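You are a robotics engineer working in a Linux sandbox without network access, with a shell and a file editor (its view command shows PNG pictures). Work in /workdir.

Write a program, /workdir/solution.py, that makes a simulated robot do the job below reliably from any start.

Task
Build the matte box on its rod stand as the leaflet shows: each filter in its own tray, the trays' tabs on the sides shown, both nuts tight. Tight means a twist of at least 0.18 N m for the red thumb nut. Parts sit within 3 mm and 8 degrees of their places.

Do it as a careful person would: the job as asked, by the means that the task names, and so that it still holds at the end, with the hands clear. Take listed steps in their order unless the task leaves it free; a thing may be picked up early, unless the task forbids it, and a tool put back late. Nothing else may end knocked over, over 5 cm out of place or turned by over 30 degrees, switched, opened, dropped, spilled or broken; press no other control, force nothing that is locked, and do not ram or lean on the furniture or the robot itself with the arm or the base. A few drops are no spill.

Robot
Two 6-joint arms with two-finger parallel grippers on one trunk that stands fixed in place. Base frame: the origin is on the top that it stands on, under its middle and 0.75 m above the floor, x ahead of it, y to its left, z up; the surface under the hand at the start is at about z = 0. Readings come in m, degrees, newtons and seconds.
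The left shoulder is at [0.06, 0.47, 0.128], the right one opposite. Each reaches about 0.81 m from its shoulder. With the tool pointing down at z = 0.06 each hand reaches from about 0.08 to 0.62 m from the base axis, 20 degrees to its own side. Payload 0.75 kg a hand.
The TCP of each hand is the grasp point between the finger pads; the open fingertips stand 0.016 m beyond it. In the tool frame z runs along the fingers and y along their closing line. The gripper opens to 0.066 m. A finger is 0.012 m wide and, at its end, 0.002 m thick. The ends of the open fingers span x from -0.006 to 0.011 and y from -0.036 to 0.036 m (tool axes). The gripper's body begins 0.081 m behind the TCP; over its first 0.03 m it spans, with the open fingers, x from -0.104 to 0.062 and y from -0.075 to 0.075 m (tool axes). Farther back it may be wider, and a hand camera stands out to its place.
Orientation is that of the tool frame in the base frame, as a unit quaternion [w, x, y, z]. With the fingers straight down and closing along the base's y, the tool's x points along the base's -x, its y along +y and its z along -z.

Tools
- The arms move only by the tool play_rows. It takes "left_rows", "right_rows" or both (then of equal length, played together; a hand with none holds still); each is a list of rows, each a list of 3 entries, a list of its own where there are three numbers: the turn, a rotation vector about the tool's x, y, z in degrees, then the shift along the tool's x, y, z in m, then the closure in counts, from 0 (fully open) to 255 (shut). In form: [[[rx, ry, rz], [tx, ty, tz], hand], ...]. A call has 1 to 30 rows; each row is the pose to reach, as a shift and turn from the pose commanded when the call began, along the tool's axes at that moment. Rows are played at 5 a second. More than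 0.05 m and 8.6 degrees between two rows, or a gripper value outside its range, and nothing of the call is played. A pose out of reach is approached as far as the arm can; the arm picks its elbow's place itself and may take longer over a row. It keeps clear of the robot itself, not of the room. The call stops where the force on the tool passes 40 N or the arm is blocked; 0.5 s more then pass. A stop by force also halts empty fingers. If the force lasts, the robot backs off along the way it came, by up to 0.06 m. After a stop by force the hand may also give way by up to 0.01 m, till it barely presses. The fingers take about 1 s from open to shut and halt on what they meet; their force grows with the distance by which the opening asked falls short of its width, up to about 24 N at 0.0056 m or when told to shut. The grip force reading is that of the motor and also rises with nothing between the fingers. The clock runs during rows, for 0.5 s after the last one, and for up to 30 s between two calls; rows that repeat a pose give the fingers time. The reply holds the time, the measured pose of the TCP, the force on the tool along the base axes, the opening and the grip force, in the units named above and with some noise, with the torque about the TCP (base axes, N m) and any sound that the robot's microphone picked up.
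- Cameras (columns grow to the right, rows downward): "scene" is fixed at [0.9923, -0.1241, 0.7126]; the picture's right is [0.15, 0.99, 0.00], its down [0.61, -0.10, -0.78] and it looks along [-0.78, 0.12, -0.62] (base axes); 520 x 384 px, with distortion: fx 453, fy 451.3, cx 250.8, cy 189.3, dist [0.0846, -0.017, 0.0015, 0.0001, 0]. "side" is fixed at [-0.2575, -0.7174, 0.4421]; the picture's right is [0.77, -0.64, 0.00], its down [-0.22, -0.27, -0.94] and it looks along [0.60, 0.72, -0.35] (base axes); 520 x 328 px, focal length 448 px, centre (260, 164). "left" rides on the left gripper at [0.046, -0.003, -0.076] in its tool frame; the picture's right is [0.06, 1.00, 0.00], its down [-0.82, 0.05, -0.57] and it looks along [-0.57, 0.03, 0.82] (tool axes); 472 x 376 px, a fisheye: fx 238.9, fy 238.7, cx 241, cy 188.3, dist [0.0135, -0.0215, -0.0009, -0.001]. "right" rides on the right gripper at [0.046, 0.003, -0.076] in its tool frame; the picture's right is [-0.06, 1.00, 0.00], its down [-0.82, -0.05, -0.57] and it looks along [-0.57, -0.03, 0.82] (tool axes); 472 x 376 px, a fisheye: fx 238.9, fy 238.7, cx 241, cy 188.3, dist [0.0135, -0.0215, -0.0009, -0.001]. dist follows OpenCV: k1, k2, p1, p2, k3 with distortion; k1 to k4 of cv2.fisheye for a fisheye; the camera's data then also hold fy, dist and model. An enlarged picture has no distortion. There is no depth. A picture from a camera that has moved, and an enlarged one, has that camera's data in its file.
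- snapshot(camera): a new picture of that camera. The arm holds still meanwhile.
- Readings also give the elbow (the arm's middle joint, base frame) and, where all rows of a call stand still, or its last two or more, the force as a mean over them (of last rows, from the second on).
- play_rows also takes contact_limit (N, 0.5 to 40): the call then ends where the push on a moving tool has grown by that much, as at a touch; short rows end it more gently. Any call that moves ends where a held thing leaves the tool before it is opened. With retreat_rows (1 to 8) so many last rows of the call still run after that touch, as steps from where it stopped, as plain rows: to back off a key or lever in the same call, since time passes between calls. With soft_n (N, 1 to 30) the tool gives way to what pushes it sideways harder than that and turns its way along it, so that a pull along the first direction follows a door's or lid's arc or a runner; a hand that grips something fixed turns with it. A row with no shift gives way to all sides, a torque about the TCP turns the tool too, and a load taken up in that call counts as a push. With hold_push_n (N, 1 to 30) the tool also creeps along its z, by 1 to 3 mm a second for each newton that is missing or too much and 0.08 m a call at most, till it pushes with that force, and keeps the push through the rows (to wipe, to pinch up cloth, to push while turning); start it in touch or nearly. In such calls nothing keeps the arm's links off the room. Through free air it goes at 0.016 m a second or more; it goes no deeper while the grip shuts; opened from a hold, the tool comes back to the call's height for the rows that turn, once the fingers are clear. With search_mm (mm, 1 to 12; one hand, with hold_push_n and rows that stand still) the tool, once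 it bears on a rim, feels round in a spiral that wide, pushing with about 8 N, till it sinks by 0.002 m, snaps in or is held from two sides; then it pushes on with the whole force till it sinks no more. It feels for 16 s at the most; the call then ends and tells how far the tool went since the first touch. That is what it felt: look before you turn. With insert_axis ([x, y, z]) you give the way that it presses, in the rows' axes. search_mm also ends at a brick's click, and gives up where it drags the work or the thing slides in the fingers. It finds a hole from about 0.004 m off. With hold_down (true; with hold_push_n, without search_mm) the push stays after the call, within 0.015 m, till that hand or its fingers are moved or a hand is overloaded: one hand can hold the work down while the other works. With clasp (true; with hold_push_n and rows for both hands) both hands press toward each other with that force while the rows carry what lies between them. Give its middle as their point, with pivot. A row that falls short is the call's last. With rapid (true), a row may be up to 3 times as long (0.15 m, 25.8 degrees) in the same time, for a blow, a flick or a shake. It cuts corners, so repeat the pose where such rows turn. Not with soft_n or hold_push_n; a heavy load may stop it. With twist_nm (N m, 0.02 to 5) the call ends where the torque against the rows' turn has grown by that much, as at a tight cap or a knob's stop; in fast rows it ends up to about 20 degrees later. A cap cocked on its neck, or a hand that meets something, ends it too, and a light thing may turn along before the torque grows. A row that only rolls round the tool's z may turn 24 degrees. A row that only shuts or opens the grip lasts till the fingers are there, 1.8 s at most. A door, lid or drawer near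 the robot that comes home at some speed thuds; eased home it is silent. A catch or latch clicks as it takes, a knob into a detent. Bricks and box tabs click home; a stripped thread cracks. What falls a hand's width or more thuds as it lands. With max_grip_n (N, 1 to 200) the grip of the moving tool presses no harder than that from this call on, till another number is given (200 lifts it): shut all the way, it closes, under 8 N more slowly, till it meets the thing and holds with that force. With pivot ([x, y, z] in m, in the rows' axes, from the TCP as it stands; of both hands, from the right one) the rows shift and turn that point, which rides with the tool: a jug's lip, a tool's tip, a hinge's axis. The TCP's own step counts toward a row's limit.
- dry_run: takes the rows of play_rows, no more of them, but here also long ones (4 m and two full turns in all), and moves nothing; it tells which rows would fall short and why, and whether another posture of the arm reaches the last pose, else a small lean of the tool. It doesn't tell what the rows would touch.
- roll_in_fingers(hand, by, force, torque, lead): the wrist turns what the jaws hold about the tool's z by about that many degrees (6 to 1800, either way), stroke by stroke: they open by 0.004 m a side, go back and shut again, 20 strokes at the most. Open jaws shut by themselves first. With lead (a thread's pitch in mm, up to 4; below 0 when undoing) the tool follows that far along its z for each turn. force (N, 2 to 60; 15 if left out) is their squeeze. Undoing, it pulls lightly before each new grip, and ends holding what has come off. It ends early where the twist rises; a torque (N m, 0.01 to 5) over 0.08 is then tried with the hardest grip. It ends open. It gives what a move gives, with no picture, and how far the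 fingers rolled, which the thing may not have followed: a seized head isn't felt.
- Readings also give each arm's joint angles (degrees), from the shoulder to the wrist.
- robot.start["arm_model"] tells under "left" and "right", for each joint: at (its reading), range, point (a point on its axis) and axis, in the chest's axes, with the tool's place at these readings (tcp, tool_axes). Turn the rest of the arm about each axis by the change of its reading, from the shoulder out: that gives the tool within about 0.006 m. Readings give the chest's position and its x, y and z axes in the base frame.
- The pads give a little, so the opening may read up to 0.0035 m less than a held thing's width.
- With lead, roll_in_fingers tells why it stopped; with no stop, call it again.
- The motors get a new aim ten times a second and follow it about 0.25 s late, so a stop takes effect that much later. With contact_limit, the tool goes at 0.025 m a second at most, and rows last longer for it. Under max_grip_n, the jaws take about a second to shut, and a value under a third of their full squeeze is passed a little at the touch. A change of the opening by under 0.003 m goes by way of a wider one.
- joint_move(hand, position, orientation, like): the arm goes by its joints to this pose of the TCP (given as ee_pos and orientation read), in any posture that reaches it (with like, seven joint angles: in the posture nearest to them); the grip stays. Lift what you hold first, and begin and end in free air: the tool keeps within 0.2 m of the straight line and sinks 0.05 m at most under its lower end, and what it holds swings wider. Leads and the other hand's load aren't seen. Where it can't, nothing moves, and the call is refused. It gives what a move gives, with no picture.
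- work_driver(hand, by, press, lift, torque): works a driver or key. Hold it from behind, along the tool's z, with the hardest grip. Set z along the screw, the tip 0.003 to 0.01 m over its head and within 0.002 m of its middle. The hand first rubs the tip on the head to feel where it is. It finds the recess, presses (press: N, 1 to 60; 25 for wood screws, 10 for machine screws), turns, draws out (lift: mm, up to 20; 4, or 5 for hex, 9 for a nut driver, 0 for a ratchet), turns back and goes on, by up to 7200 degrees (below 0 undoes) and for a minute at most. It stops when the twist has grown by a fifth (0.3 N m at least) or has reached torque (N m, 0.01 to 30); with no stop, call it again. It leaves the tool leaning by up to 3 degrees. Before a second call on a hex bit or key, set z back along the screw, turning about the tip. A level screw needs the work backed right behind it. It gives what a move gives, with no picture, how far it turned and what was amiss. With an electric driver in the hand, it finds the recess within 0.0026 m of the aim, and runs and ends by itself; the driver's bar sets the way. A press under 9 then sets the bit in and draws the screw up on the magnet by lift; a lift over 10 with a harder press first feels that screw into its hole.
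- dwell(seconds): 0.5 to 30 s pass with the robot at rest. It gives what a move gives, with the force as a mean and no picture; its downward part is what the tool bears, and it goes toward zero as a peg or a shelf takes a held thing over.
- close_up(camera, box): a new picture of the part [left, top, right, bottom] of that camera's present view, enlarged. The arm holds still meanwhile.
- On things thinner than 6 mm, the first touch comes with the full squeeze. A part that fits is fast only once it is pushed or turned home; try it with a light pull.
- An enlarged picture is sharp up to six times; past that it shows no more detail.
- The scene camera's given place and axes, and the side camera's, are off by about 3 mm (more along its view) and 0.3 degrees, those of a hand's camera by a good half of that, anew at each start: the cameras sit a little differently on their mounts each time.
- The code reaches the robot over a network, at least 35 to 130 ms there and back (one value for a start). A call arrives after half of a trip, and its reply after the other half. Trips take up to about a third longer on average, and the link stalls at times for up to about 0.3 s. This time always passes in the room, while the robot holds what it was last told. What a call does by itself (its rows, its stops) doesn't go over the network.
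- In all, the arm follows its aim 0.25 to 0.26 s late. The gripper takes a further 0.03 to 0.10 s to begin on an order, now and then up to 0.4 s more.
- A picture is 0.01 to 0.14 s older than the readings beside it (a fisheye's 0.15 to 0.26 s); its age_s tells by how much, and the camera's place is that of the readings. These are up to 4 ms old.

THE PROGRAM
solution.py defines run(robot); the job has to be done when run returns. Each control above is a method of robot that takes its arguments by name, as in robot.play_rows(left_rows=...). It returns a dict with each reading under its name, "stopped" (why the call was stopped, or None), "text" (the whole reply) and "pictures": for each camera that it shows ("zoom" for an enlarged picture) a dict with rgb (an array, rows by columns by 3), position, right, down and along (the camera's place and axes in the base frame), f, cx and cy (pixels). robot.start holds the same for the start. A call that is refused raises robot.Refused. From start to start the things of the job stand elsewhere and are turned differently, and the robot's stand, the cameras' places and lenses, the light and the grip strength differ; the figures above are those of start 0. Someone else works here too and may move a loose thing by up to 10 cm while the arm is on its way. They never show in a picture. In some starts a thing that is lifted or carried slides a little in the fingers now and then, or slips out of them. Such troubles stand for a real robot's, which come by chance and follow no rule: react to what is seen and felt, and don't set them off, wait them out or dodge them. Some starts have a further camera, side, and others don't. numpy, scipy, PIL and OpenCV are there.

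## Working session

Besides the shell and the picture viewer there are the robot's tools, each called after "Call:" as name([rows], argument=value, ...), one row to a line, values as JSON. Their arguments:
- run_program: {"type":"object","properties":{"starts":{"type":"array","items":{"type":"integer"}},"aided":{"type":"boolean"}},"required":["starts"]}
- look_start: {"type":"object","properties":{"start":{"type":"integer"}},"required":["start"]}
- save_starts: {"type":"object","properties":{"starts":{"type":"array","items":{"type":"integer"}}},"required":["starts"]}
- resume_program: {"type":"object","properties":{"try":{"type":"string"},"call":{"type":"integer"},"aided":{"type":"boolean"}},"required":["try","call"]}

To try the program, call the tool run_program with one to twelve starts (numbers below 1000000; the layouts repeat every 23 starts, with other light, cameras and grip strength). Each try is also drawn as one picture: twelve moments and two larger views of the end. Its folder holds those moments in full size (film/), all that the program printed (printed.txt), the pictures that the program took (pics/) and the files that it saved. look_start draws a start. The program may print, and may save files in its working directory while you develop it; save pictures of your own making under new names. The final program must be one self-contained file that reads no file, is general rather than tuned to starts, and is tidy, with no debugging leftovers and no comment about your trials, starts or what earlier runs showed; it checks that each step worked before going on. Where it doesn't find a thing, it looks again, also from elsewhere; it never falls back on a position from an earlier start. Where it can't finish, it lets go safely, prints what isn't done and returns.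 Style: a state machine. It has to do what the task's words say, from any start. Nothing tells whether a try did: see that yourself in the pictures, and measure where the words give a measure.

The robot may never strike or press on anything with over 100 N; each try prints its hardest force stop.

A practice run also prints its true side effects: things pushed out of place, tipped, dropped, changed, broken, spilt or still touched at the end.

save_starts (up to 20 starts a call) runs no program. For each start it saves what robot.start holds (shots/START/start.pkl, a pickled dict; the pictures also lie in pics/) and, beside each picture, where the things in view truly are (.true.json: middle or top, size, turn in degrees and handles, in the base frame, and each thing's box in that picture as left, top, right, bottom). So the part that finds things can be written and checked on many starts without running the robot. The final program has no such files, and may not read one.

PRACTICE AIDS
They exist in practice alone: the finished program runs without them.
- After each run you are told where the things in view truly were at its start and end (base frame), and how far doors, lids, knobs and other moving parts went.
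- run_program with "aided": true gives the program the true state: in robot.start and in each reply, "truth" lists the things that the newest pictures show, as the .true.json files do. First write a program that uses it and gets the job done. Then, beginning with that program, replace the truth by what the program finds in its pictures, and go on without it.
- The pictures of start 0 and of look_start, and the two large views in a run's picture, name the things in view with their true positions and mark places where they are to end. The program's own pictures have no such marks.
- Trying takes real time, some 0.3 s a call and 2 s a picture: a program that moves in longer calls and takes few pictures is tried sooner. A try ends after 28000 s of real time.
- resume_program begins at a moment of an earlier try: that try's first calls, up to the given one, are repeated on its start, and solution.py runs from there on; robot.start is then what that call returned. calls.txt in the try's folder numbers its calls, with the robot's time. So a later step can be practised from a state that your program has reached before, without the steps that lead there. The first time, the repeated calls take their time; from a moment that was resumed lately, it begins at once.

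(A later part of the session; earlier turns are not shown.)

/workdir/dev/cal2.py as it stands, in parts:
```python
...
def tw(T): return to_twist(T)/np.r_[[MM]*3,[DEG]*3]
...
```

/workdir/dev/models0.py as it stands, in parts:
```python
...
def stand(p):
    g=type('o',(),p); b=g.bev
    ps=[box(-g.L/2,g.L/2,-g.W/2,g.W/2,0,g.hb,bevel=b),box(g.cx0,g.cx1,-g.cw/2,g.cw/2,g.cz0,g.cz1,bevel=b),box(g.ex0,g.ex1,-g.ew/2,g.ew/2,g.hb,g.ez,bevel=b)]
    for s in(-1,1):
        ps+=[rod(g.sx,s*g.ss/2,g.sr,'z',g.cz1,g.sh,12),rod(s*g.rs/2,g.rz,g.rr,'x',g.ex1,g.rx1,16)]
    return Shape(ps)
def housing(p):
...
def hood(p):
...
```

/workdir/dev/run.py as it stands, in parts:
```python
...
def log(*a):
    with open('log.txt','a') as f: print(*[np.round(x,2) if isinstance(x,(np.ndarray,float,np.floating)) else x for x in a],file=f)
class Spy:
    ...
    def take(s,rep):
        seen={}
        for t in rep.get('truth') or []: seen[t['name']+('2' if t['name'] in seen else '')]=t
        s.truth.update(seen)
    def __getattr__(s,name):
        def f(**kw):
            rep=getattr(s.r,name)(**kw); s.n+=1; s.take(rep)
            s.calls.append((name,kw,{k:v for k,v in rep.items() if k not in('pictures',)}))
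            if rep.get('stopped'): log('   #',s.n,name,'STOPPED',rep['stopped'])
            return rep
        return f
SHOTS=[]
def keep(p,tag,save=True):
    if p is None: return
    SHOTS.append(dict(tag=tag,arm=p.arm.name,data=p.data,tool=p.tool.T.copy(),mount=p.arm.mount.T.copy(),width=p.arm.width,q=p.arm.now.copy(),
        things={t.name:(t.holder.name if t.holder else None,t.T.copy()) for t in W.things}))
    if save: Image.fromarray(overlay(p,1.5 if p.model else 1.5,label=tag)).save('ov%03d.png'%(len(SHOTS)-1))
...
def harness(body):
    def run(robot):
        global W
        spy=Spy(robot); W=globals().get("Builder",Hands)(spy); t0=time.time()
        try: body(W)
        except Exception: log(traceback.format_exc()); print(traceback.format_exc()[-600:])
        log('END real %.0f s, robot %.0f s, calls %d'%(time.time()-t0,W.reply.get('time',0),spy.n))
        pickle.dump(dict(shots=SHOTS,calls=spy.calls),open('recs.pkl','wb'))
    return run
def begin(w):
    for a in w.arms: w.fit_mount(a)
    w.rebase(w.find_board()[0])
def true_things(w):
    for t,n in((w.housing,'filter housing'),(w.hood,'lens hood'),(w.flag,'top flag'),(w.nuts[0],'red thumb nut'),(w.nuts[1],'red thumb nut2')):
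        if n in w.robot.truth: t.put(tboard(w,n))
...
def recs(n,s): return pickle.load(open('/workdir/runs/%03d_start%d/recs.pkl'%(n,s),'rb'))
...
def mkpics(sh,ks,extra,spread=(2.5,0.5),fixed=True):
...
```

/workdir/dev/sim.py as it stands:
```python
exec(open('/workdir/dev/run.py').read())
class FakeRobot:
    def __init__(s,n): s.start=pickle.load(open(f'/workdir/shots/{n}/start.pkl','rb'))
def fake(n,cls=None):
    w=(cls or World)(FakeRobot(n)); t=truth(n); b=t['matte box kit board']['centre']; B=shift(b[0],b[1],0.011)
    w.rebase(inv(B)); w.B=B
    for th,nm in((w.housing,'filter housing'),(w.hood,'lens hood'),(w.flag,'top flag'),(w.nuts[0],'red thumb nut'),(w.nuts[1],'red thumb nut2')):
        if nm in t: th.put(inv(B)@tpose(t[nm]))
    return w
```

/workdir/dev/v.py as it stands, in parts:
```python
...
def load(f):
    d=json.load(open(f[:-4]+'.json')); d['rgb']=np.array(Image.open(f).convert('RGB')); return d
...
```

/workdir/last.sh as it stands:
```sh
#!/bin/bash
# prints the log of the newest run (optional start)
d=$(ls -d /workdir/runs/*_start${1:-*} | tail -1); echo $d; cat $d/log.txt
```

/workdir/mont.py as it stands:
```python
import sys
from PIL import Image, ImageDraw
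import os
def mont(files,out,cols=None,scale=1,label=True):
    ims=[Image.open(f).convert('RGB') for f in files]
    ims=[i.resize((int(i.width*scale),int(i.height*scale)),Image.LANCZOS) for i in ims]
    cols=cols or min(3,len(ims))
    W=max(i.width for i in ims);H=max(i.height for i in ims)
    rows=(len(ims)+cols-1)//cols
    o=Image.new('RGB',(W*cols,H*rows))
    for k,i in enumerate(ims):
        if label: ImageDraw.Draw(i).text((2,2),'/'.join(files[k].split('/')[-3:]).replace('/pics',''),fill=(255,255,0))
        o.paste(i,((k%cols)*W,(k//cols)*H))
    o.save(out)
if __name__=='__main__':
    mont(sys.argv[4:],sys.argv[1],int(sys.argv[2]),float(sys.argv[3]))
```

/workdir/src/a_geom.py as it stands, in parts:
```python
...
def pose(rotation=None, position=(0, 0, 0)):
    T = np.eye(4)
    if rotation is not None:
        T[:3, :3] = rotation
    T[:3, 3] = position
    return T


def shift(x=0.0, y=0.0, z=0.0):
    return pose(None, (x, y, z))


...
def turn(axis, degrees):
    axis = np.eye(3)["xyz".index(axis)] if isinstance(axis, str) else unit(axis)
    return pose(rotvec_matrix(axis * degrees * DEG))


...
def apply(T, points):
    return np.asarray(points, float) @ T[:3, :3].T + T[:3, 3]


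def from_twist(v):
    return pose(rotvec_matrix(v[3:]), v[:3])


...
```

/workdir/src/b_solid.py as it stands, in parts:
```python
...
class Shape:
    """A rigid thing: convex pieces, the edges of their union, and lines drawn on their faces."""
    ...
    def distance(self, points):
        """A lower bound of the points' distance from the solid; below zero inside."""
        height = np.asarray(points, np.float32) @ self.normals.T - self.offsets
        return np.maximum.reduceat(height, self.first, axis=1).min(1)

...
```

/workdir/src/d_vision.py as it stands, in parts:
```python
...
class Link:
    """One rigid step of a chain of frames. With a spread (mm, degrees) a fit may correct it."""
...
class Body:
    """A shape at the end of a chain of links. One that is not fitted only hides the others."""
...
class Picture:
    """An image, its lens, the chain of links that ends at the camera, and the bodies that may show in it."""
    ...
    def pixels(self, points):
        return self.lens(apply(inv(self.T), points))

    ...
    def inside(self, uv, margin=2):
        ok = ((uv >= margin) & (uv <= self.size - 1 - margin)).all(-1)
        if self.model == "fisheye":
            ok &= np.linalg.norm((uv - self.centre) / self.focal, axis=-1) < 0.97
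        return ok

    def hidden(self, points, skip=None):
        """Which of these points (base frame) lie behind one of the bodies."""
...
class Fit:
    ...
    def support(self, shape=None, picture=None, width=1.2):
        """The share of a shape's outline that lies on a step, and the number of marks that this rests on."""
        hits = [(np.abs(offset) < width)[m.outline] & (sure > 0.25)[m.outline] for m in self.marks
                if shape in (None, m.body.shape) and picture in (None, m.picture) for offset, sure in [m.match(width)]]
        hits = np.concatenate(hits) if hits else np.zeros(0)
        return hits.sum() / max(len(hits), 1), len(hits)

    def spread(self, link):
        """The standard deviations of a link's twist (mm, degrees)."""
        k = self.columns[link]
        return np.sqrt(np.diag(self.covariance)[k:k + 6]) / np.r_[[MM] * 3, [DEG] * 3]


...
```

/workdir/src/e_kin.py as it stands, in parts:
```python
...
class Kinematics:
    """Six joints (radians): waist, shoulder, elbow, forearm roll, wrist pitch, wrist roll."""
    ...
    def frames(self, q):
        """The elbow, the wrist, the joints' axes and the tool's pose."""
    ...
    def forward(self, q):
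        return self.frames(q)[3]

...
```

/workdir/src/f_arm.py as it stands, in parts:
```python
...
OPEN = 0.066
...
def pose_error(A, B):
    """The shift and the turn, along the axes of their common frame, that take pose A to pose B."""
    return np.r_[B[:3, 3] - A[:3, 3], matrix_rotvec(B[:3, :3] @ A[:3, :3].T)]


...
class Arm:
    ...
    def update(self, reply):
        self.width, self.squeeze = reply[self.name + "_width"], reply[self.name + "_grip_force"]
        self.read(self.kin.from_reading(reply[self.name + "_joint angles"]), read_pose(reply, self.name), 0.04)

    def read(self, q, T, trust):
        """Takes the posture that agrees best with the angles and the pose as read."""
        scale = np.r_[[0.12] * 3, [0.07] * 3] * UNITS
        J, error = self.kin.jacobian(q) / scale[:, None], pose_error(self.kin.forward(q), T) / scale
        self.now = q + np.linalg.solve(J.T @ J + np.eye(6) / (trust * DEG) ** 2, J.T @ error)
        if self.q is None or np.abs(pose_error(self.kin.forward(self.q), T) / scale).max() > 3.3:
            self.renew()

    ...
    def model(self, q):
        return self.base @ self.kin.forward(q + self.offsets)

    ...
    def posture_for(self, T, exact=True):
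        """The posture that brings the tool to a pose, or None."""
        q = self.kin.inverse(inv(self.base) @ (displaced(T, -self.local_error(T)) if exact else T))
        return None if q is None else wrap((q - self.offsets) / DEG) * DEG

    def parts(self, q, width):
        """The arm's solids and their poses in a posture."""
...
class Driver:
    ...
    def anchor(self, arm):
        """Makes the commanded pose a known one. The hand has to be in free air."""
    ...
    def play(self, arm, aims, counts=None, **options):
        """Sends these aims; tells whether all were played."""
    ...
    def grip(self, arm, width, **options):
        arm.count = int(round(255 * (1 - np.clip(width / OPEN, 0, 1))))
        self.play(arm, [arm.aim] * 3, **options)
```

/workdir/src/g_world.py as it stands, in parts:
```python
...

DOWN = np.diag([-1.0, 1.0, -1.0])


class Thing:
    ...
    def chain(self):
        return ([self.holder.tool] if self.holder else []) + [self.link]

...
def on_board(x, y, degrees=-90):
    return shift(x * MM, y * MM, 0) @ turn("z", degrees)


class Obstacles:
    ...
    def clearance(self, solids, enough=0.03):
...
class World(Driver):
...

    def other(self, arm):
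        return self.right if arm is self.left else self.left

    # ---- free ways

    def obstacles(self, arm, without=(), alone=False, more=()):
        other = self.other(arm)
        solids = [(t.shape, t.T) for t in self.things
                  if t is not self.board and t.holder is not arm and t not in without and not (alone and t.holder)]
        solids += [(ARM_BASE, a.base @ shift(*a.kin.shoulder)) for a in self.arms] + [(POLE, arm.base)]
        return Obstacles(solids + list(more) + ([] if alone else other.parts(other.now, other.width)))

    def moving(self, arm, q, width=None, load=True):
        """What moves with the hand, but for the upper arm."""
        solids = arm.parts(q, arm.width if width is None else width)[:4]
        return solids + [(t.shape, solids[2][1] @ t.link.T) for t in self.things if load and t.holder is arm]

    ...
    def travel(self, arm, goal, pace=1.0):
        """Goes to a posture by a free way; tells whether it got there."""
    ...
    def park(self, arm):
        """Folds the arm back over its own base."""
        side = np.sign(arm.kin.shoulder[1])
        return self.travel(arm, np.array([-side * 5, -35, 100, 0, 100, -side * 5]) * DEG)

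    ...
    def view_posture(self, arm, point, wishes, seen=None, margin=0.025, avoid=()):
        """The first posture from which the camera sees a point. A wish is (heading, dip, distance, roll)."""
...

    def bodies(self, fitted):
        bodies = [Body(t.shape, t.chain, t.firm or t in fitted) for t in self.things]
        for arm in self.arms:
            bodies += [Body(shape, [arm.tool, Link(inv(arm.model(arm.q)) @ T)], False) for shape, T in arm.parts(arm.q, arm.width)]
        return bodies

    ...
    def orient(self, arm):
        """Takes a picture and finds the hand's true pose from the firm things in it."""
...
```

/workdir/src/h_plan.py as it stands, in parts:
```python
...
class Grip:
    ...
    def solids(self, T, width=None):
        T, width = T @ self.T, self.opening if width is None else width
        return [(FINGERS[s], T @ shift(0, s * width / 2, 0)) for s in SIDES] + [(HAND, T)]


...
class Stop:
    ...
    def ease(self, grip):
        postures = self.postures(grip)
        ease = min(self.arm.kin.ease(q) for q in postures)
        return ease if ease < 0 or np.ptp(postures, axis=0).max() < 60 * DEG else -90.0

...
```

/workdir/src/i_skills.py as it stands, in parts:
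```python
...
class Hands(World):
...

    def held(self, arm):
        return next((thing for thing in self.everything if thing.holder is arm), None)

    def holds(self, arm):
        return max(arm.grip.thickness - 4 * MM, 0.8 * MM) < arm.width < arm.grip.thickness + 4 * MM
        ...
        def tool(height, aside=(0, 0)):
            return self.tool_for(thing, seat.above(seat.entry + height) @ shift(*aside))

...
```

View /workdir/runs/020_start0/film.png

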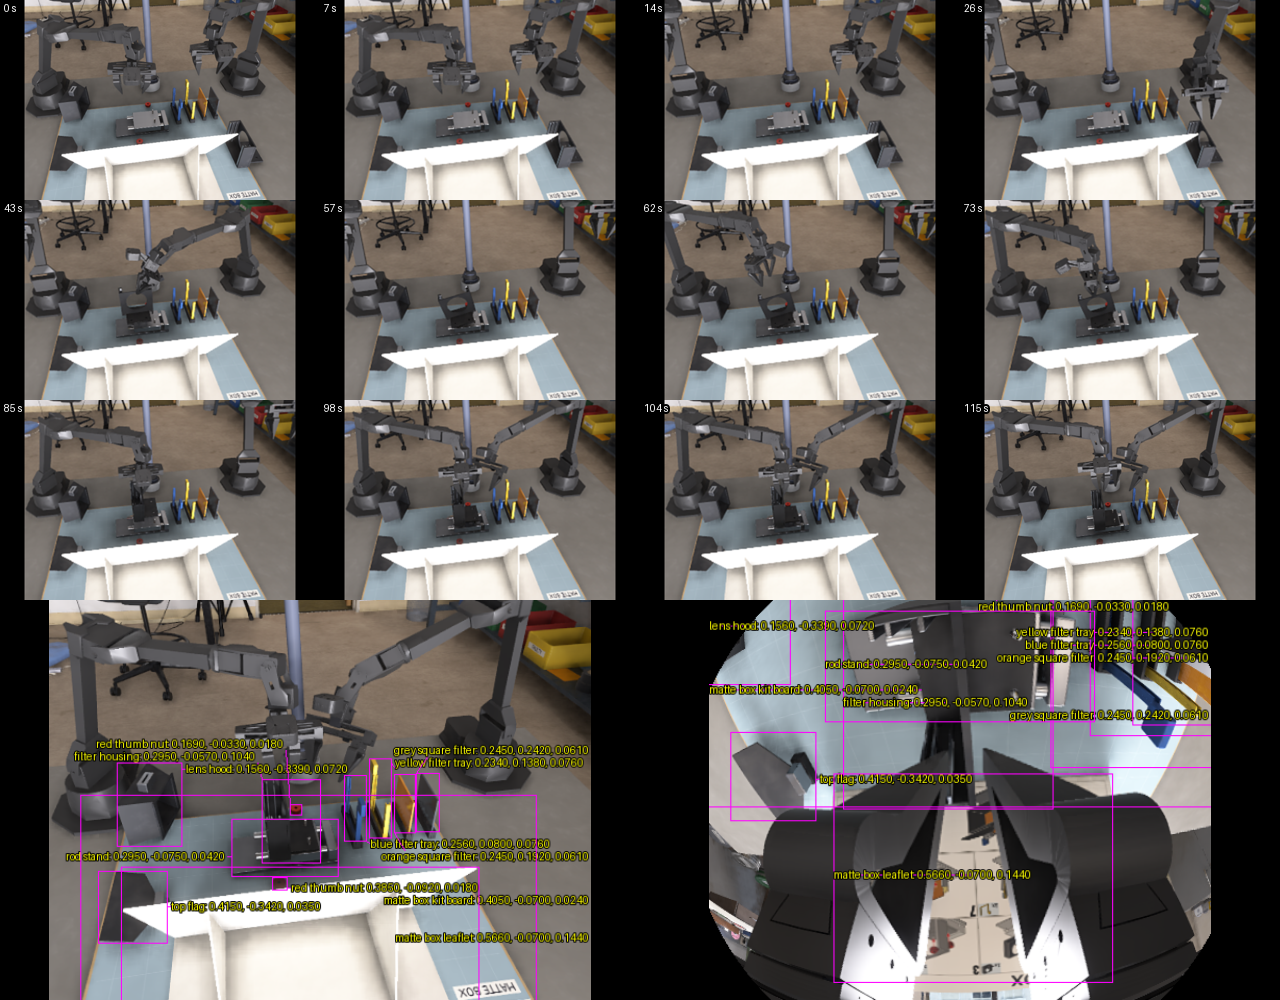

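```bash
cd /workdir && python3 mont.py view/a.png 4 0.55 runs/020_start0/ov00{3,4,5,6,7,8,9}.png runs/020_start0/ov01{0,1,2,3,4}.png
```

```text
(no output)
```

View /workdir/view/a.png

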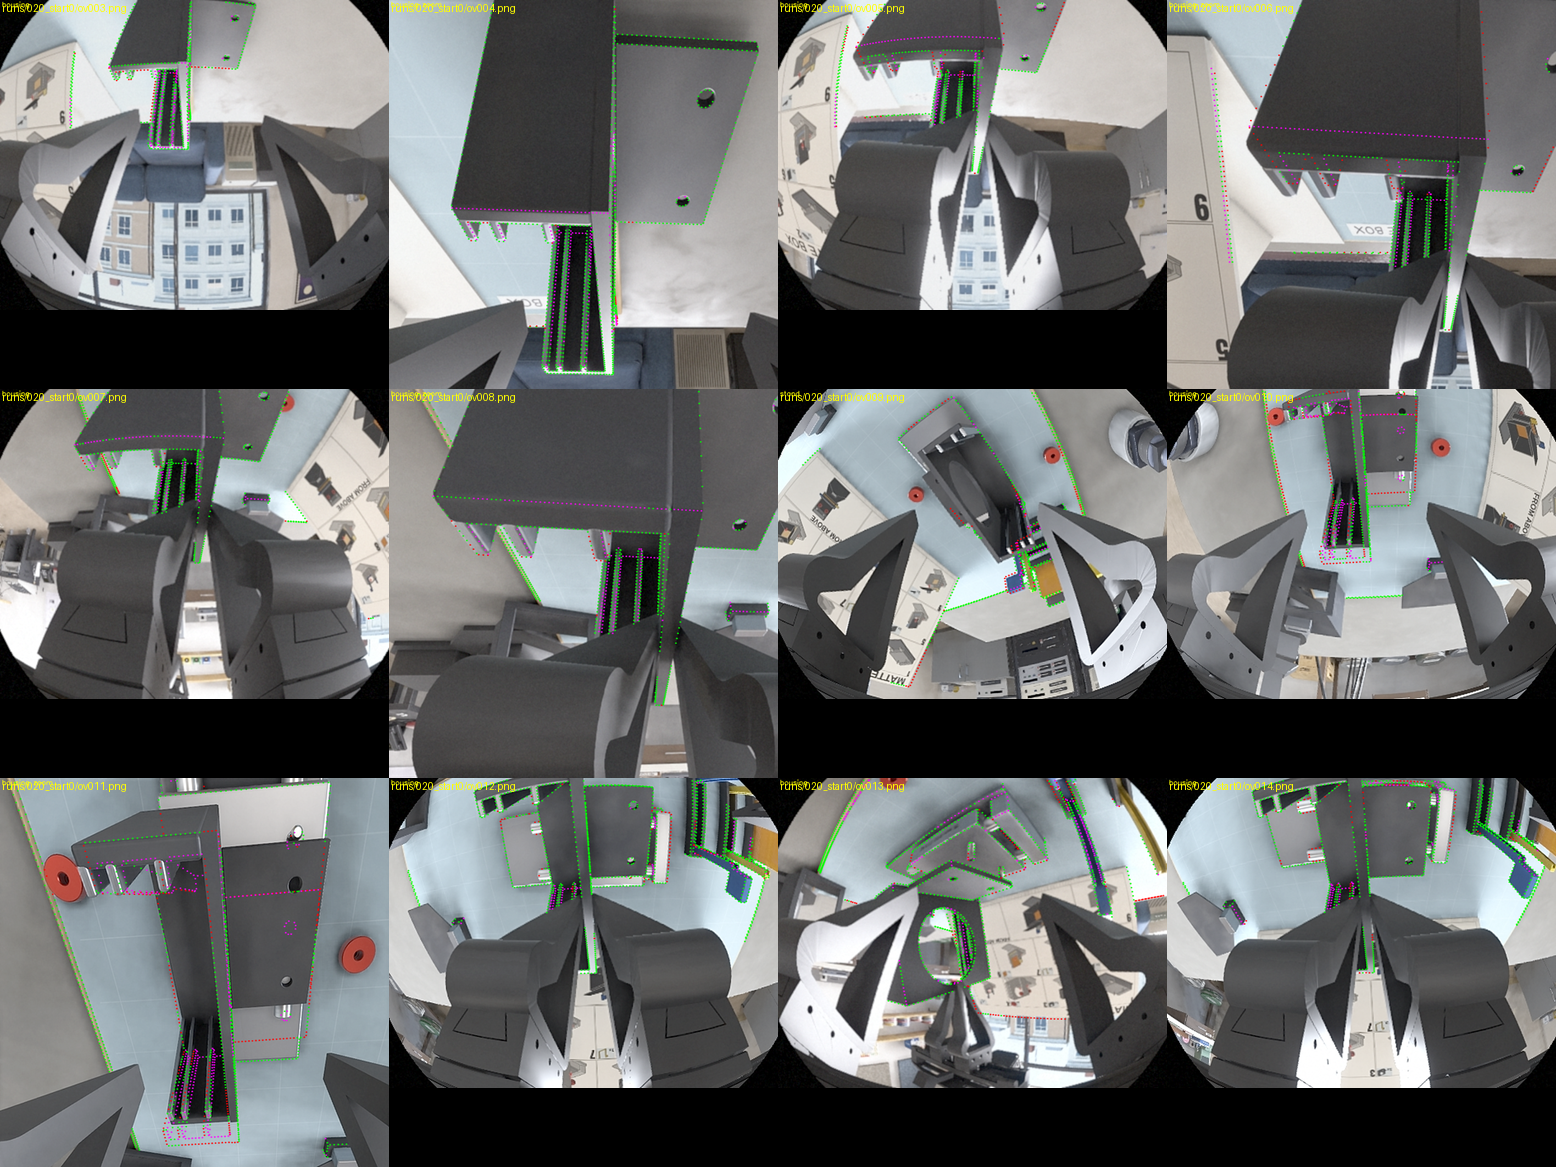

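```bash
cd /workdir && python3 - <<'E'
import re
s=open('src/g_world.py').read()
s=s.replace('''        solids += [(ARM_BASE, a.base @ shift(*a.kin.shoulder)) for a in self.arms] + [(POLE, arm.base)]
''','''        solids += [(ARM_BASE, a.base @ shift(*a.kin.shoulder)) for a in self.arms] + [(POLE, arm.base)]
''')
s=s.replace('''    def bodies(self, fitted):
''','''    def outlooks(self, arm, cells):
        """Postures high over the table, each with the cells that the camera sees from there."""
        obstacles, shoulder = self.obstacles(arm, alone=True), apply(arm.base, arm.kin.shoulder)
        things = [Body(t.shape, [Link(t.T)]) for t in self.things if t is not self.board and t.holder is None]
        for azimuth, out, leaning in product(range(-100, 101, 20), (0.14, 0.24, 0.34, 0.44), (0, 25)):
            T = shift(*shoulder[:2], 0.235) @ turn("z", azimuth) @ shift(out) @ turn("y", -leaning) @ pose(DOWN)
            q = arm.posture_for(T, exact=False)
            if arm.kin.ease(q) > 4 and obstacles.clearance(self.moving(arm, q)) >= 0.025:
                fingers = [Body(shape, [Link(P)]) for shape, P in arm.parts(q, OPEN)[:2]]
                view = Picture(arm.lens, [Link(T), arm.mount], things + fingers)
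                seen = view.inside(view.pixels(cells), 25) & (np.linalg.norm(cells - view.T[:3, 3], axis=1) < 0.47)
                seen[seen] = ~view.hidden(cells[seen])
                yield q, seen

    def scan(self, cells, times=1, enough=0.9):
        """Takes pictures from above until most of these cells have been seen so many times."""
        need, pictures = np.full(len(cells), times), []
        options = [(arm, *option) for arm in self.arms if not self.held(arm) for option in self.outlooks(arm, cells)]
        while options and len(pictures) < 9 and need.mean() > (1 - enough) * times:
            gains = [need[seen].sum() * (1 - 0.1 * np.abs(q - arm.now).max()) for arm, q, seen in options]
            arm, q, seen = options.pop(int(np.argmax(gains)))
            if need[seen].sum() < 0.015 * len(cells):
                break
            self.grip(arm, OPEN)
            if self.travel(arm, q) or (self.park(self.other(arm)) and self.travel(arm, q)):
                picture = self.orient(arm)
                picture.chain = [Link(arm.tool.T, (1.5, 0.3) if picture.sure else arm.spread), arm.mount]
                pictures.append(picture)
                seen[seen] = ~picture.hidden(cells[seen])
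                need = np.maximum(need - seen, 0)
        return pictures

    def bodies(self, fitted):
''')
s=s.replace('''    def other(self, arm):
        return self.right if arm is self.left else self.left
''','''    def other(self, arm):
        return self.right if arm is self.left else self.left

    def held(self, arm):
        return next((thing for thing in self.everything if thing.holder is arm), None)
''')
s=s.replace("        self.spread=","        self.spread=")
open('src/g_world.py','w').write(s)
s=open('src/i_skills.py').read()
s=s.replace('''    def held(self, arm):
        return next((thing for thing in self.everything if thing.holder is arm), None)

''','')
open('src/i_skills.py','w').write(s)
s=open('src/f_arm.py').read()
s=s.replace('''        arm.count = int(round(255 * (1 - np.clip(width / OPEN, 0, 1))))
        self.play(arm, [arm.aim] * 3, **options)
''','''        count = int(round(255 * (1 - np.clip(width / OPEN, 0, 1))))
        if count != arm.count:
            if arm.aim is None:
                self.anchor(arm)
            self.play(arm, [arm.aim] * 3, [count] * 3, **options)
''')
open('src/f_arm.py','w').write(s)
E
cat > dev/t_scan.py <<'E'
exec(open('/workdir/dev/sim.py').read())
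for n in (0,2,3,5,16):
    w=fake(n)
    for t in (w.housing,w.hood,w.flag,*w.nuts): t.link=None
    cells=np.array(list(product(np.arange(-310,120,30),np.arange(-400,401,30),[15])))*MM
    cells=cells[Obstacles([(t.shape,t.T) for t in w.things if t is not w.board]).shapes[0].distance(apply(inv(w.stand.T),cells))>0]
    cells=cells[LEAFLET.distance(cells)>0.005]
    t0=time.time(); options=[(a,*o) for a in w.arms for o in w.outlooks(a,cells)]
    need=np.ones(len(cells)); out=[]
    for k in range(9):
        a,q,seen=max(options,key=lambda o:need[o[2]].sum()); need=np.maximum(need-seen,0); out.append('%s%s %.2f'%(a.name[0],np.round(a.model(q)[:2,3]*100),1-need.mean()))
    print(n,len(cells),len(options),'%.1fs'%(time.time()-t0),' | '.join(out))
E
python3 dev/t_scan.py
```

```text
0 385 164 0.6s r[-22. -19.] 0.37 | l[-16.  39.] 0.64 | r[-21. -35.] 0.76 | l[-12.  16.] 0.84 | r[ -0. -40.] 0.87 | l[-29.  21.] 0.89 | l[-37.  40.] 0.90 | l[-8. 32.] 0.91 | r[ -3. -28.] 0.91
2 385 164 0.5s r[-13. -13.] 0.42 | l[-13.  37.] 0.63 | r[-26. -35.] 0.81 | l[-23.  30.] 0.86 | r[  4. -35.] 0.89 | l[-17.  21.] 0.90 | l[-42.  45.] 0.92 | r[-29. -44.] 0.92 | l[-34.  26.] 0.92
3 385 164 0.4s r[-18. -24.] 0.37 | l[-13.  20.] 0.65 | l[-19.  40.] 0.76 | r[-27. -31.] 0.86 | r[  2. -33.] 0.89 | l[-34.  25.] 0.90 | l[ 4. 49.] 0.91 | l[-32.  35.] 0.91 | r[-16. -45.] 0.91
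5 385 164 0.4s r[-18. -19.] 0.39 | l[-25.  30.] 0.65 | l[-8. 16.] 0.76 | r[-19. -31.] 0.85 | l[-24.  21.] 0.87 | l[-19.  45.] 0.88 | r[-23. -28.] 0.89 | l[12. 39.] 0.90 | r[ 14. -40.] 0.90
16 385 164 0.4s r[-13. -18.] 0.41 | l[-21.  39.] 0.63 | r[-26. -35.] 0.77 | l[-23.  25.] 0.85 | r[ -6. -12.] 0.89 | l[-13.  32.] 0.91 | l[-34.  21.] 0.92 | r[-26. -45.] 0.92 | l[-42.  40.] 0.92
```

```bash
cd /workdir && python3 - <<'E'
s=open('src/g_world.py').read()
s=s.replace('''+ [(POLE, arm.base)]
        return''','''+ [(POLE, arm.base)]
        if self.housing.link is None or self.hood.link is None:
            solids.append((UNKNOWN, np.eye(4)))
        return''')
s=s.replace('''DOWN = np.diag([-1.0, 1.0, -1.0])
''','''DOWN = np.diag([-1.0, 1.0, -1.0])
UNKNOWN = Shape([box(-340, 160, -450, 450, -400, 140)])
''')
open('src/g_world.py','w').write(s)
s=open('dev/run.py').read()
s=s.replace("things={t.name:","quality=getattr(p,'quality',None),base=p.arm.base.copy(),offsets=p.arm.offsets.copy(),\n        things={t.name:")
s=s.replace("pickle.dump(dict(shots=SHOTS,calls=spy.calls)","pickle.dump(dict(shots=SHOTS,calls=spy.calls,start=spy.start,extra=EXTRA)")
s=s.replace("SHOTS=[]","SHOTS=[]; EXTRA={}")
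s=s.replace("rep=getattr(s.r,name)(**kw); s.n+=1; s.take(rep)","rep=getattr(s.r,name)(**kw); s.n+=1; s.take(rep)\n            if kw.get('camera') in('scene','side'): EXTRA.setdefault('fixed',[]).append((name,kw,rep['pictures']))")
open('dev/run.py','w').write(s)
E
cat > solution.py <<'E'
exec(open('/workdir/dev/run.py').read())
def body(w):
    begin(w); L,R=w.arms
    orient(w,L,'start'); orient(w,R,'start')
    cells=np.array(list(product(np.arange(-310,120,30),np.arange(-400,401,30),[15])))*MM
    cells=cells[np.min([t.shape.distance(apply(inv(t.T),cells)) for t in w.things if t is not w.board],0)>0.005]
    o=w.orient
    def spy(arm):
        b=arm.tool.T.copy(); p=o(arm); keep(p,'scan'); log('scan',len(SHOTS)-1,arm.name,p.quality,tw(arm.T)[:3].round(),'moved',pose_error(b,arm.tool.T)/UNITS); return p
    w.orient=spy; t0=time.time(); w.scan(cells); w.orient=o; log('scan took',time.time()-t0)
    EXTRA['truth']=dict(w.robot.truth)
    true_things(w)
    for arm,side in((R,1),(L,-1)):
        w.park(w.other(arm))
        for P,az,dip,d,ro in(((-.11,.05,.03),60,60,.25,0),((-.11,.05,.03),90,35,.25,0),((-.11,.05,.03),20,75,.25,0),((-.13,.1,.05),45,40,.2,40),((-.13,.1,.05),45,60,.22,-40),((-.13,.05,.05),130,60,.25,0),((-.11,.0,.05),60,85,.2,0),((-.13,.15,.05),75,25,.3,0),((-.13,.15,.05),0,50,.25,0)):
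            q=w.view_posture(arm,np.array(P),[(side*az,dip,d+e,ro) for e in(0,.04,.08)])
            if q is not None and w.travel(arm,q): orient(w,arm,'flex')
run=harness(body)
E
```

```text
(no output)
```

Call:
run_program(starts=[23,24,25,26], aided=true)

```text
start 23: the program ran to its end; ended at 101 s after 46 calls; force stops 0; side effects: none; picture: runs/021_start23/film.png
truly, at the start (base frame, m): filter housing middle [0.484, 0.279, 0.064], turned -92.0 degrees; blue filter tray middle [0.256, 0.08, 0.076], turned -90.0 degrees; yellow filter tray middle [0.234, 0.138, 0.076], turned 90.0 degrees; grey square filter middle [0.245, 0.242, 0.061], turned -90.0 degrees; orange square filter middle [0.245, 0.192, 0.061], turned -90.0 degrees; lens hood middle [0.156, -0.339, 0.072], turned -105.0 degrees; top flag middle [0.415, -0.342, 0.035], turned -90.0 degrees; red thumb nut middle [0.385, -0.092, 0.018], turned -67.0 degrees; red thumb nut middle [0.169, -0.033, 0.018], turned 107.0 degrees; rod stand middle [0.295, -0.075, 0.042], turned -90.0 degrees; matte box kit board middle [0.405, -0.07, 0.024], turned -90.0 degrees; matte box leaflet middle [0.566, -0.07, 0.144], turned -90.0 degrees
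truly, at the end (base frame, m): filter housing middle [0.484, 0.279, 0.064], turned -92.0 degrees; blue filter tray middle [0.256, 0.08, 0.076], turned -90.0 degrees; yellow filter tray middle [0.234, 0.138, 0.076], turned 90.0 degrees; grey square filter middle [0.245, 0.242, 0.061], turned -90.0 degrees; orange square filter middle [0.245, 0.192, 0.061], turned -90.0 degrees; lens hood middle [0.156, -0.339, 0.072], turned -105.0 degrees; top flag middle [0.415, -0.342, 0.035], turned -90.0 degrees; red thumb nut middle [0.385, -0.092, 0.018], turned -67.0 degrees; red thumb nut middle [0.169, -0.033, 0.018], turned 107.0 degrees; rod stand middle [0.295, -0.075, 0.042], turned -90.0 degrees; matte box kit board middle [0.405, -0.07, 0.024], turned -90.0 degrees; matte box leaflet middle [0.566, -0.07, 0.144], turned -90.0 degrees

start 24: the program ran to its end; ended at 97 s after 44 calls; force stops 0; side effects: none; picture: runs/021_start24/film.png
truly, at the start (base frame, m): filter housing middle [0.431, 0.291, 0.062], turned 137.0 degrees; blue filter tray middle [0.256, 0.08, 0.076], turned -90.0 degrees; yellow filter tray middle [0.234, 0.138, 0.076], turned 90.0 degrees; grey square filter middle [0.245, 0.242, 0.061], turned -90.0 degrees; orange square filter middle [0.245, 0.192, 0.061], turned -90.0 degrees; lens hood middle [0.183, -0.308, 0.072], turned 167.0 degrees; top flag middle [0.44, -0.403, 0.027], turned 72.0 degrees; red thumb nut middle [0.38, -0.103, 0.018], turned -100.0 degrees; red thumb nut middle [0.383, -0.019, 0.018], turned -116.0 degrees; rod stand middle [0.295, -0.075, 0.042], turned -90.0 degrees; matte box kit board middle [0.405, -0.07, 0.024], turned -90.0 degrees; matte box leaflet middle [0.566, -0.07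, 0.144], turned -90.0 degrees
truly, at the end (base frame, m): filter housing middle [0.431, 0.291, 0.062], turned 137.0 degrees; blue filter tray middle [0.256, 0.08, 0.076], turned -90.0 degrees; yellow filter tray middle [0.234, 0.138, 0.076], turned 90.0 degrees; grey square filter middle [0.245, 0.242, 0.061], turned -90.0 degrees; orange square filter middle [0.245, 0.192, 0.061], turned -90.0 degrees; lens hood middle [0.183, -0.308, 0.072], turned 167.0 degrees; top flag middle [0.44, -0.403, 0.027], turned 72.0 degrees; red thumb nut middle [0.38, -0.103, 0.018], turned -100.0 degrees; red thumb nut middle [0.383, -0.019, 0.018], turned -116.0 degrees; rod stand middle [0.295, -0.075, 0.042], turned -90.0 degrees; matte box kit board middle [0.405, -0.07, 0.024], turned -90.0 degrees; matte box leaflet middle [0.566, -0.07, 0.144], turned -90.0 degrees

start 25: the program ran to its end; ended at 106 s after 46 calls; force stops 0; side effects: none; picture: runs/021_start25/film.png
truly, at the start (base frame, m): filter housing middle [0.456, 0.271, 0.059], turned -81.0 degrees; blue filter tray middle [0.306, 0.03, 0.076], turned -90.0 degrees; yellow filter tray middle [0.284, 0.088, 0.076], turned 90.0 degrees; grey square filter middle [0.295, 0.192, 0.061], turned -90.0 degrees; orange square filter middle [0.295, 0.142, 0.061], turned -90.0 degrees; lens hood middle [0.155, -0.272, 0.069], turned -126.0 degrees; top flag middle [0.366, -0.38, 0.018], turned -48.0 degrees; red thumb nut middle [0.236, -0.377, 0.018], turned -173.0 degrees; red thumb nut middle [0.439, -0.108, 0.018], turned 33.0 degrees; rod stand middle [0.345, -0.125, 0.042], turned -90.0 degrees; matte box kit board middle [0.455, -0.12, 0.024], turned -90.0 degrees; matte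 box leaflet middle [0.616, -0.12, 0.144], turned -90.0 degrees
truly, at the end (base frame, m): filter housing middle [0.456, 0.271, 0.059], turned -81.0 degrees; blue filter tray middle [0.306, 0.03, 0.076], turned -90.0 degrees; yellow filter tray middle [0.284, 0.088, 0.076], turned 90.0 degrees; grey square filter middle [0.295, 0.192, 0.061], turned -90.0 degrees; orange square filter middle [0.295, 0.142, 0.061], turned -90.0 degrees; lens hood middle [0.155, -0.272, 0.069], turned -126.0 degrees; top flag middle [0.366, -0.38, 0.018], turned -48.0 degrees; red thumb nut middle [0.236, -0.377, 0.018], turned -173.0 degrees; red thumb nut middle [0.439, -0.108, 0.018], turned 33.0 degrees; rod stand middle [0.345, -0.125, 0.042], turned -90.0 degrees; matte box kit board middle [0.455, -0.12, 0.024], turned -90.0 degrees; matte box leaflet middle [0.616, -0.12, 0.144], turned -90.0 degrees

start 26: the program ran to its end; ended at 99 s after 44 calls; force stops 0; side effects: none; picture: runs/021_start26/film.png
truly, at the start (base frame, m): filter housing middle [0.429, 0.28, 0.064], turned -80.0 degrees; blue filter tray middle [0.206, 0.13, 0.076], turned -90.0 degrees; yellow filter tray middle [0.184, 0.188, 0.076], turned 90.0 degrees; grey square filter middle [0.195, 0.292, 0.061], turned -90.0 degrees; orange square filter middle [0.195, 0.242, 0.061], turned -90.0 degrees; lens hood middle [0.074, -0.238, 0.067], turned 33.0 degrees; top flag middle [0.346, -0.391, 0.009], turned -114.0 degrees; red thumb nut middle [0.161, -0.023, 0.018], turned -130.0 degrees; red thumb nut middle [0.216, -0.173, 0.018], turned 95.0 degrees; matte box leaflet middle [0.516, -0.02, 0.144], turned -90.0 degrees; matte box kit board middle [0.355, -0.02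, 0.024], turned -90.0 degrees; rod stand middle [0.245, -0.025, 0.042], turned -90.0 degrees
truly, at the end (base frame, m): filter housing middle [0.429, 0.28, 0.064], turned -80.0 degrees; blue filter tray middle [0.206, 0.13, 0.076], turned -90.0 degrees; yellow filter tray middle [0.184, 0.188, 0.076], turned 90.0 degrees; grey square filter middle [0.195, 0.292, 0.061], turned -90.0 degrees; orange square filter middle [0.195, 0.242, 0.061], turned -90.0 degrees; lens hood middle [0.074, -0.238, 0.067], turned 33.0 degrees; top flag middle [0.346, -0.391, 0.009], turned -114.0 degrees; red thumb nut middle [0.161, -0.023, 0.018], turned -130.0 degrees; red thumb nut middle [0.216, -0.173, 0.018], turned 95.0 degrees; rod stand middle [0.245, -0.025, 0.042], turned -90.0 degrees; matte box kit board middle [0.355, -0.02, 0.024], turned -90.0 degrees; matte box leaflet middle [0.516, -0.02, 0.144], turned -90.0 degrees
```

```bash
cd /workdir; for s in 23 25; do ./last.sh $s | cut -c1-130 | grep -v "^  orient.*flex"; done; cat > dev/a_flex.py <<'E'
exec(open('/workdir/dev/run.py').read())
from scipy.optimize import least_squares
D={}
for s in (23,24,25,26):
    r=recs(21,s); sh=r['shots']; kin={n:Kinematics(r['start']['arm_model'][n],np.array(r['start']['chest position'])) for n in('left','right')}
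    rows=[]
    for k,x in enumerate(sh):
        ex=[Body(LEAFLET,[]),Body(FLAG_HOLDER,[Link(on_board(10,-235.2))])]
        p=mkpics(sh,[k],ex,spread=(20,4))[0]; f=Fit([p],(3,2,1.5,1,1),5); l=p.chain[0]
        sup=f.support(); kk=f.columns[l]; ax=np.kron(np.eye(2),l.T[:3,:3]); C=ax@f.covariance[kk:kk+6,kk:kk+6]@ax.T
        if sup[0]>0.65 and f.spread(l)[:3].max()<2: rows.append((x['arm'],x['q'],l.T,C,k))
    D[s]=(kin,rows,r['extra']['truth']['matte box kit board']['centre']); print(s,len(rows),len(sh))
pickle.dump({s:({n:k.__dict__ for n,k in v[0].items()},v[1],v[2]) for s,v in D.items()},open('/workdir/dev/flex.pkl','wb'))
E
python3 dev/a_flex.py
```

```text
/workdir/runs/021_start23
  orient 0 start True (0.75, 316) spread [21.51  4.13] moved [ 11.12 -13.62  -0.98  -2.02   2.03  -1.32] offs [ 1.21 -0.    0.14 -
  orient 1 start True (0.78, 354) spread [23.81  4.23] moved [  2.76 -10.59   0.11  -1.89  -0.07  -6.23] offs [ 0.12  0.32 -0.6  -
scan 2 right (0.76, 168) [-169. -241.  239.] moved [ 3.66 -4.46  3.74  0.57 -0.87  0.37]
scan 3 left (0.83, 423) [-163.  251.  240.] moved [-7.79 -1.29  4.06 -0.26 -2.32 -0.36]
scan 4 right (0.73, 124) [-211. -340.  223.] moved [  9.54   8.19 -15.39  -1.59   1.77   0.44]
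scan 5 left (0.88, 331) [-217.  338.  239.] moved [-0.74  1.38 -0.19 -0.04 -0.76 -0.02]
scan 6 left (0.84, 337) [-277.  204.  237.] moved [-1.62  0.06  0.33 -0.3  -0.43  0.06]
scan took 23.88
END real 127 s, robot 101 s, calls 46
/workdir/runs/021_start25
  orient 0 start True (0.86, 392) spread [21.74  4.13] moved [-0.68 -5.15  0.85 -0.75 -0.74 -4.05] offs [-0.08 -0.28 -0.13  0.19 -
  orient 1 start True (0.76, 291) spread [21.68  4.12] moved [-1.54  0.84 -0.98 -0.33 -1.32 -0.73] offs [ 0.47  0.03 -0.2  -1.19 -
scan 2 right (0.73, 231) [-145. -122.  235.] moved [ 0.53  2.19  1.16 -0.24 -0.11  0.27]
scan 3 left (0.81, 216) [-132.  378.  237.] moved [-1.92 -1.28  2.49  0.58  0.2  -0.47]
scan 4 right (0.83, 99) [-254. -340.  234.] moved [ 7.59  3.39 -2.43 -0.65  1.08  0.59]
scan 5 left (0.89, 351) [-221.  299.  235.] moved [-0.62 -1.05 -0.45 -0.46  0.07  0.42]
scan took 18.01
END real 133 s, robot 105 s, calls 46
23 19 21
24 19 20
25 20 21
26 19 20
```

```bash
cd /workdir && cat > dev/a_flex2.py <<'E'
exec(open('/workdir/dev/run.py').read())
from scipy.optimize import least_squares
D=pickle.load(open('/workdir/dev/flex.pkl','rb'))
def mk(d): k=Kinematics.__new__(Kinematics); k.__dict__.update(d); return k
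def levers(kin,q):
    elbow,wrist,axes,T=kin.frames(q); hand=T[:3,3]-0.1*T[:3,2]; g=-UP
    m=lambda p,c,a: np.cross(p-c,g)@a
    fore=(elbow+wrist)/2
    return np.array([0, 1.0*m(elbow,kin.shoulder,axes[1])+0.7*m(fore,kin.shoulder,axes[1])+1.0*m(hand,kin.shoulder,axes[1]), 0.7*m(fore,elbow,axes[2])+m(hand,elbow,axes[2]), m(hand,wrist,axes[3])*5, m(hand,wrist,axes[4])*5,m(hand-0.03*T[:3,0],wrist,axes[5])*20])
def solve(s,mode,verbose=False):
    kins,rows,c=D[s]; kins={n:mk(d) for n,d in kins.items()}
    def res(x,full=False):
        base=shift(-c[0],-c[1],-0.011)@from_twist(x[:6]*UNITS); out=[];E=[]
        for a,q,T,C,k in rows:
            i=int(a=='right'); off=x[6+6*i:12+6*i]*DEG; kin=kins[a]; qq=q+off
            if 'flex' in mode: qq=qq+x[18:24]*DEG*levers(kin,q)
            if 'gain' in mode: qq=qq+x[24+6*i:30+6*i]*DEG*(q-np.array([0,0,1.3,0,1.5,0]))
            M=base@kin.forward(qq)
            if 'tool' in mode: M=M@from_twist(x[36+6*i:42+6*i]*UNITS)
            if 'root' in mode:
                S=shift(*kin.shoulder); M=base@S@from_twist(x[48+6*i:54+6*i]*UNITS)@inv(S)@inv(base)@M
            e=pose_error(M,T); E.append(e/UNITS)
            out.append(np.linalg.solve(np.linalg.cholesky(C*2+np.diag(np.r_[[.5]*3,[.1]*3]*UNITS)**2),e))
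        if full: return np.array(E)
        return np.r_[np.concatenate(out),x[:6]/[30,30,1,.1,.1,5],x[6:18]/5,x[18:24]/3,x[24:36]/1,x[36:48]/np.tile([2,2,2,.3,.3,.3],2),x[48:60]/np.tile([3,3,3,.5,.5,.5],2)]
    r=least_squares(res,np.zeros(60),loss='soft_l1',f_scale=2); E=res(r.x,True)
    print(s,mode,'cost %.0f'%r.cost,'rms',np.sqrt((E**2).mean(0)).round(2),'max %.1f'%np.abs(E[:,:3]).max())
    x=r.x.round(2)
    if verbose:
        print('    base',x[:6],'offL',x[6:12],'offR',x[12:18])
        for m,sl in(('flex',x[18:24]),('gain',x[24:36]),('tool',x[36:48]),('root',x[48:60])):
            if m in mode: print('    ',m,sl)
for s in D:
    for mode in('','flex','gain','tool','root','flex tool root'): solve(s,mode,mode in('flex','flex tool root'))
E
python3 dev/a_flex2.py
```

```text
23  cost 143 rms [2.62 0.93 0.89 0.25 0.68 0.17] max 10.4
23 flex cost 129 rms [2.61 0.81 0.81 0.23 0.66 0.17] max 10.1
    base [-3.16 -0.42  4.31 -0.32  0.02  0.57] offL [-0.27  0.18 -0.56 -0.87 -1.94  0.57] offR [-0.7   0.37 -0.76 -0.81  1.67  4.3 ]
     flex [-0.    0.12  1.27  1.21  0.88 -0.45]
23 gain cost 128 rms [2.67 0.8  0.84 0.21 0.68 0.13] max 10.5
23 tool cost 107 rms [2.11 0.56 0.97 0.22 0.68 0.16] max 8.4
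23 root cost 133 rms [2.59 0.91 0.82 0.23 0.67 0.18] max 10.2
23 flex tool root cost 98 rms [2.02 0.54 0.91 0.2  0.64 0.17] max 8.0
    base [-2.64  1.44  0.37 -0.06 -0.01  0.5 ] offL [-0.31  0.14 -0.18 -0.84 -2.02  0.46] offR [-0.71  0.22 -0.61 -0.78  1.78  4.22]
     flex [-0.    0.21  0.6   0.97  0.76 -0.34]
     tool [-1.89 -1.33 -0.96  0.03  0.13  0.    0.52  0.12 -2.04 -0.12  0.09  0.01]
     root [-0.05  0.38  0.07 -0.38 -0.05 -0.    0.02 -0.37  3.84 -0.41 -0.05 -0.01]
24  cost 70 rms [0.78 0.74 0.94 0.15 0.27 0.2 ] max 1.9
24 flex cost 61 rms [0.77 0.77 0.82 0.17 0.25 0.19] max 2.1
    base [ 1.49 -0.31  3.46 -0.23 -0.21  0.19] offL [-0.85  0.46 -1.12  1.6  -0.59 -1.57] offR [ 1.13  0.87 -1.29 -3.31  0.4   0.95]
     flex [-0.   -0.15  2.3   0.6   0.25 -0.56]
24 gain cost 57 rms [0.6  0.72 0.76 0.16 0.26 0.18] max 2.3
24 tool cost 56 rms [0.83 0.59 0.82 0.15 0.24 0.19] max 1.8
24 root cost 53 rms [0.77 0.73 0.81 0.12 0.24 0.19] max 1.8
24 flex tool root cost 37 rms [0.72 0.55 0.67 0.12 0.21 0.18] max 1.8
    base [ 1.44 -0.5   0.21 -0.03 -0.01  0.26] offL [-0.78 -0.3   0.21  1.67 -0.55 -1.45] offR [ 1.01  0.17  0.02 -3.22  0.48  0.93]
     flex [-0.    0.08 -0.2   0.06  0.22 -0.65]
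     tool [ 0.53  0.83 -2.48  0.06 -0.03 -0.01  0.25  0.16 -1.57  0.13  0.12  0.  ]
     root [ 0.01 -2.59 -0.21  0.09  0.05 -0.01  0.01  2.58  2.21 -0.35 -0.25  0.01]
25  cost 127 rms [1.31 1.36 1.44 0.33 0.33 0.23] max 3.6
25 flex cost 115 rms [1.26 1.29 1.32 0.34 0.32 0.22] max 3.5
    base [-1.8   1.51  2.62 -0.22 -0.25 -0.12] offL [-0.18 -0.06 -0.02 -0.14 -1.13  3.42] offR [ 0.24  0.13 -0.09 -0.75 -0.82  0.01]
     flex [-0.    0.09  0.65  0.97  0.76  0.33]
25 gain cost 105 rms [1.22 1.26 1.17 0.32 0.3  0.2 ] max 3.3
25 tool cost 91 rms [1.3  1.1  1.12 0.28 0.32 0.23] max 3.4
25 root cost 107 rms [1.16 1.18 1.35 0.3  0.28 0.23] max 3.4
25 flex tool root cost 79 rms [1.19 0.92 1.08 0.27 0.28 0.21] max 3.0
    base [-2.16  2.07  0.05 -0.02 -0.01 -0.12] offL [-0.19  0.12  0.18 -0.03 -1.    3.41] offR [ 0.28 -0.12  0.38 -0.58 -0.65  0.07]
     flex [-0.   -0.07 -1.07 -0.31  0.46  0.32]
     tool [ 1.42 -0.89 -2.26 -0.01  0.07  0.01 -0.62 -0.55 -2.47 -0.04  0.26  0.  ]
     root [-0.    0.72  0.19  0.07  0.09 -0.   -0.02 -0.7   0.28 -0.63 -0.36  0.  ]
26  cost 147 rms [3.58 2.43 3.11 0.58 1.11 0.18] max 13.9
26 flex cost 140 rms [3.58 2.4  3.08 0.59 1.11 0.15] max 14.0
    base [ 0.63 -2.75  3.04  0.03 -0.03  0.58] offL [-1.86  0.21  1.79  4.26 -2.07 -0.63] offR [-0.7  -0.1   0.67  0.93  1.9   2.88]
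     flex [-0.   -0.02 -2.76  0.59  0.81 -1.43]
26 gain cost 141 rms [3.78 2.53 3.09 0.59 1.1  0.18] max 14.8
26 tool cost 121 rms [3.76 2.04 3.02 0.56 1.12 0.17] max 14.9
26 root cost 131 rms [3.67 2.29 2.93 0.55 1.11 0.17] max 14.4
26 flex tool root cost 109 rms [3.78 2.12 2.83 0.51 1.09 0.14] max 15.3
    base [-0.17 -1.72  0.17 -0.02  0.01  0.2 ] offL [-1.57 -0.13  0.59  4.06 -1.91 -0.72] offR [-0.65 -0.58 -0.7   0.65  1.93  2.5 ]
     flex [ 0.   -0.05 -0.1  -0.5   0.32 -1.27]
     tool [-0.2  -1.35 -1.31 -0.16  0.28 -0.   -0.76  0.59 -2.46  0.07  0.04  0.01]
     root [-0.05  0.31 -0.01  0.31 -0.3  -0.02  0.05 -0.32  1.6  -0.59  0.7  -0.01]
```

```bash
cd /workdir && cat >> dev/a_flex2.py <<'E'
E
sed -i 's/^for s in D:$/for s in (D if len(sys.argv)<2 else ()):/' dev/a_flex2.py && sed -i "s/    x=r.x.round(2)/    x=r.x.round(2)\n    if len(sys.argv)>1:\n        for e,(a,q,T,C,k) in zip(E,rows):\n            if np.abs(e[:3]).max()>2.2: print('   ',k,a,e.round(1),'sd',(np.sqrt(np.diag(C))\/UNITS).round(2))/" dev/a_flex2.py && echo "
if len(sys.argv)>1:
    for s in D: solve(s,'tool')" >> dev/a_flex2.py && python3 dev/a_flex2.py x
```

```text
23 tool cost 107 rms [2.11 0.56 0.97 0.22 0.68 0.16] max 8.4
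    0 left [ 8.4 -0.6 -2.1  0.1  2.6  0.1] sd [0.41 0.31 0.3  0.09 0.12 0.06]
    11 right [ 2.3 -1.3 -0.3  0.2  0.7  0.3] sd [0.43 0.31 0.3  0.1  0.14 0.09]
24 tool cost 56 rms [0.83 0.59 0.82 0.15 0.24 0.19] max 1.8
25 tool cost 91 rms [1.3  1.1  1.12 0.28 0.32 0.23] max 3.4
    2 right [-2.6  3.4 -0.6 -0.1 -0.5 -0.2] sd [0.7  0.62 0.47 0.1  0.15 0.09]
    3 left [-0.2 -1.3  2.3  0.9 -0.1 -0.5] sd [0.62 0.55 0.62 0.14 0.13 0.07]
    6 right [-2.9  1.6  3.2 -0.7 -0.6 -0.4] sd [0.44 0.37 0.4  0.11 0.12 0.08]
    18 left [ 2.6 -0.3 -0.6 -0.1  0.9  0.2] sd [0.25 0.16 0.25 0.06 0.1  0.05]
26 tool cost 121 rms [3.76 2.04 3.02 0.56 1.12 0.17] max 14.9
    1 right [-14.9   6.5 -10.6  -2.1  -4.5  -0. ] sd [0.78 0.73 0.58 0.16 0.23 0.1 ]
    2 right [ 6.   5.4  7.  -1.   1.2  0.2] sd [1.13 0.87 0.91 0.15 0.23 0.08]
    8 right [-0.3  2.2  0.1 -0.4  0.1  0.1] sd [0.37 0.37 0.28 0.1  0.11 0.05]
```

```bash
cd /workdir && python3 mont.py view/a.png 3 0.72 runs/021_start23/ov000.png runs/021_start23/ov004.png runs/021_start26/ov001.png runs/021_start26/ov002.png runs/021_start25/ov002.png runs/021_start25/ov004.png
```

```text
(no output)
```

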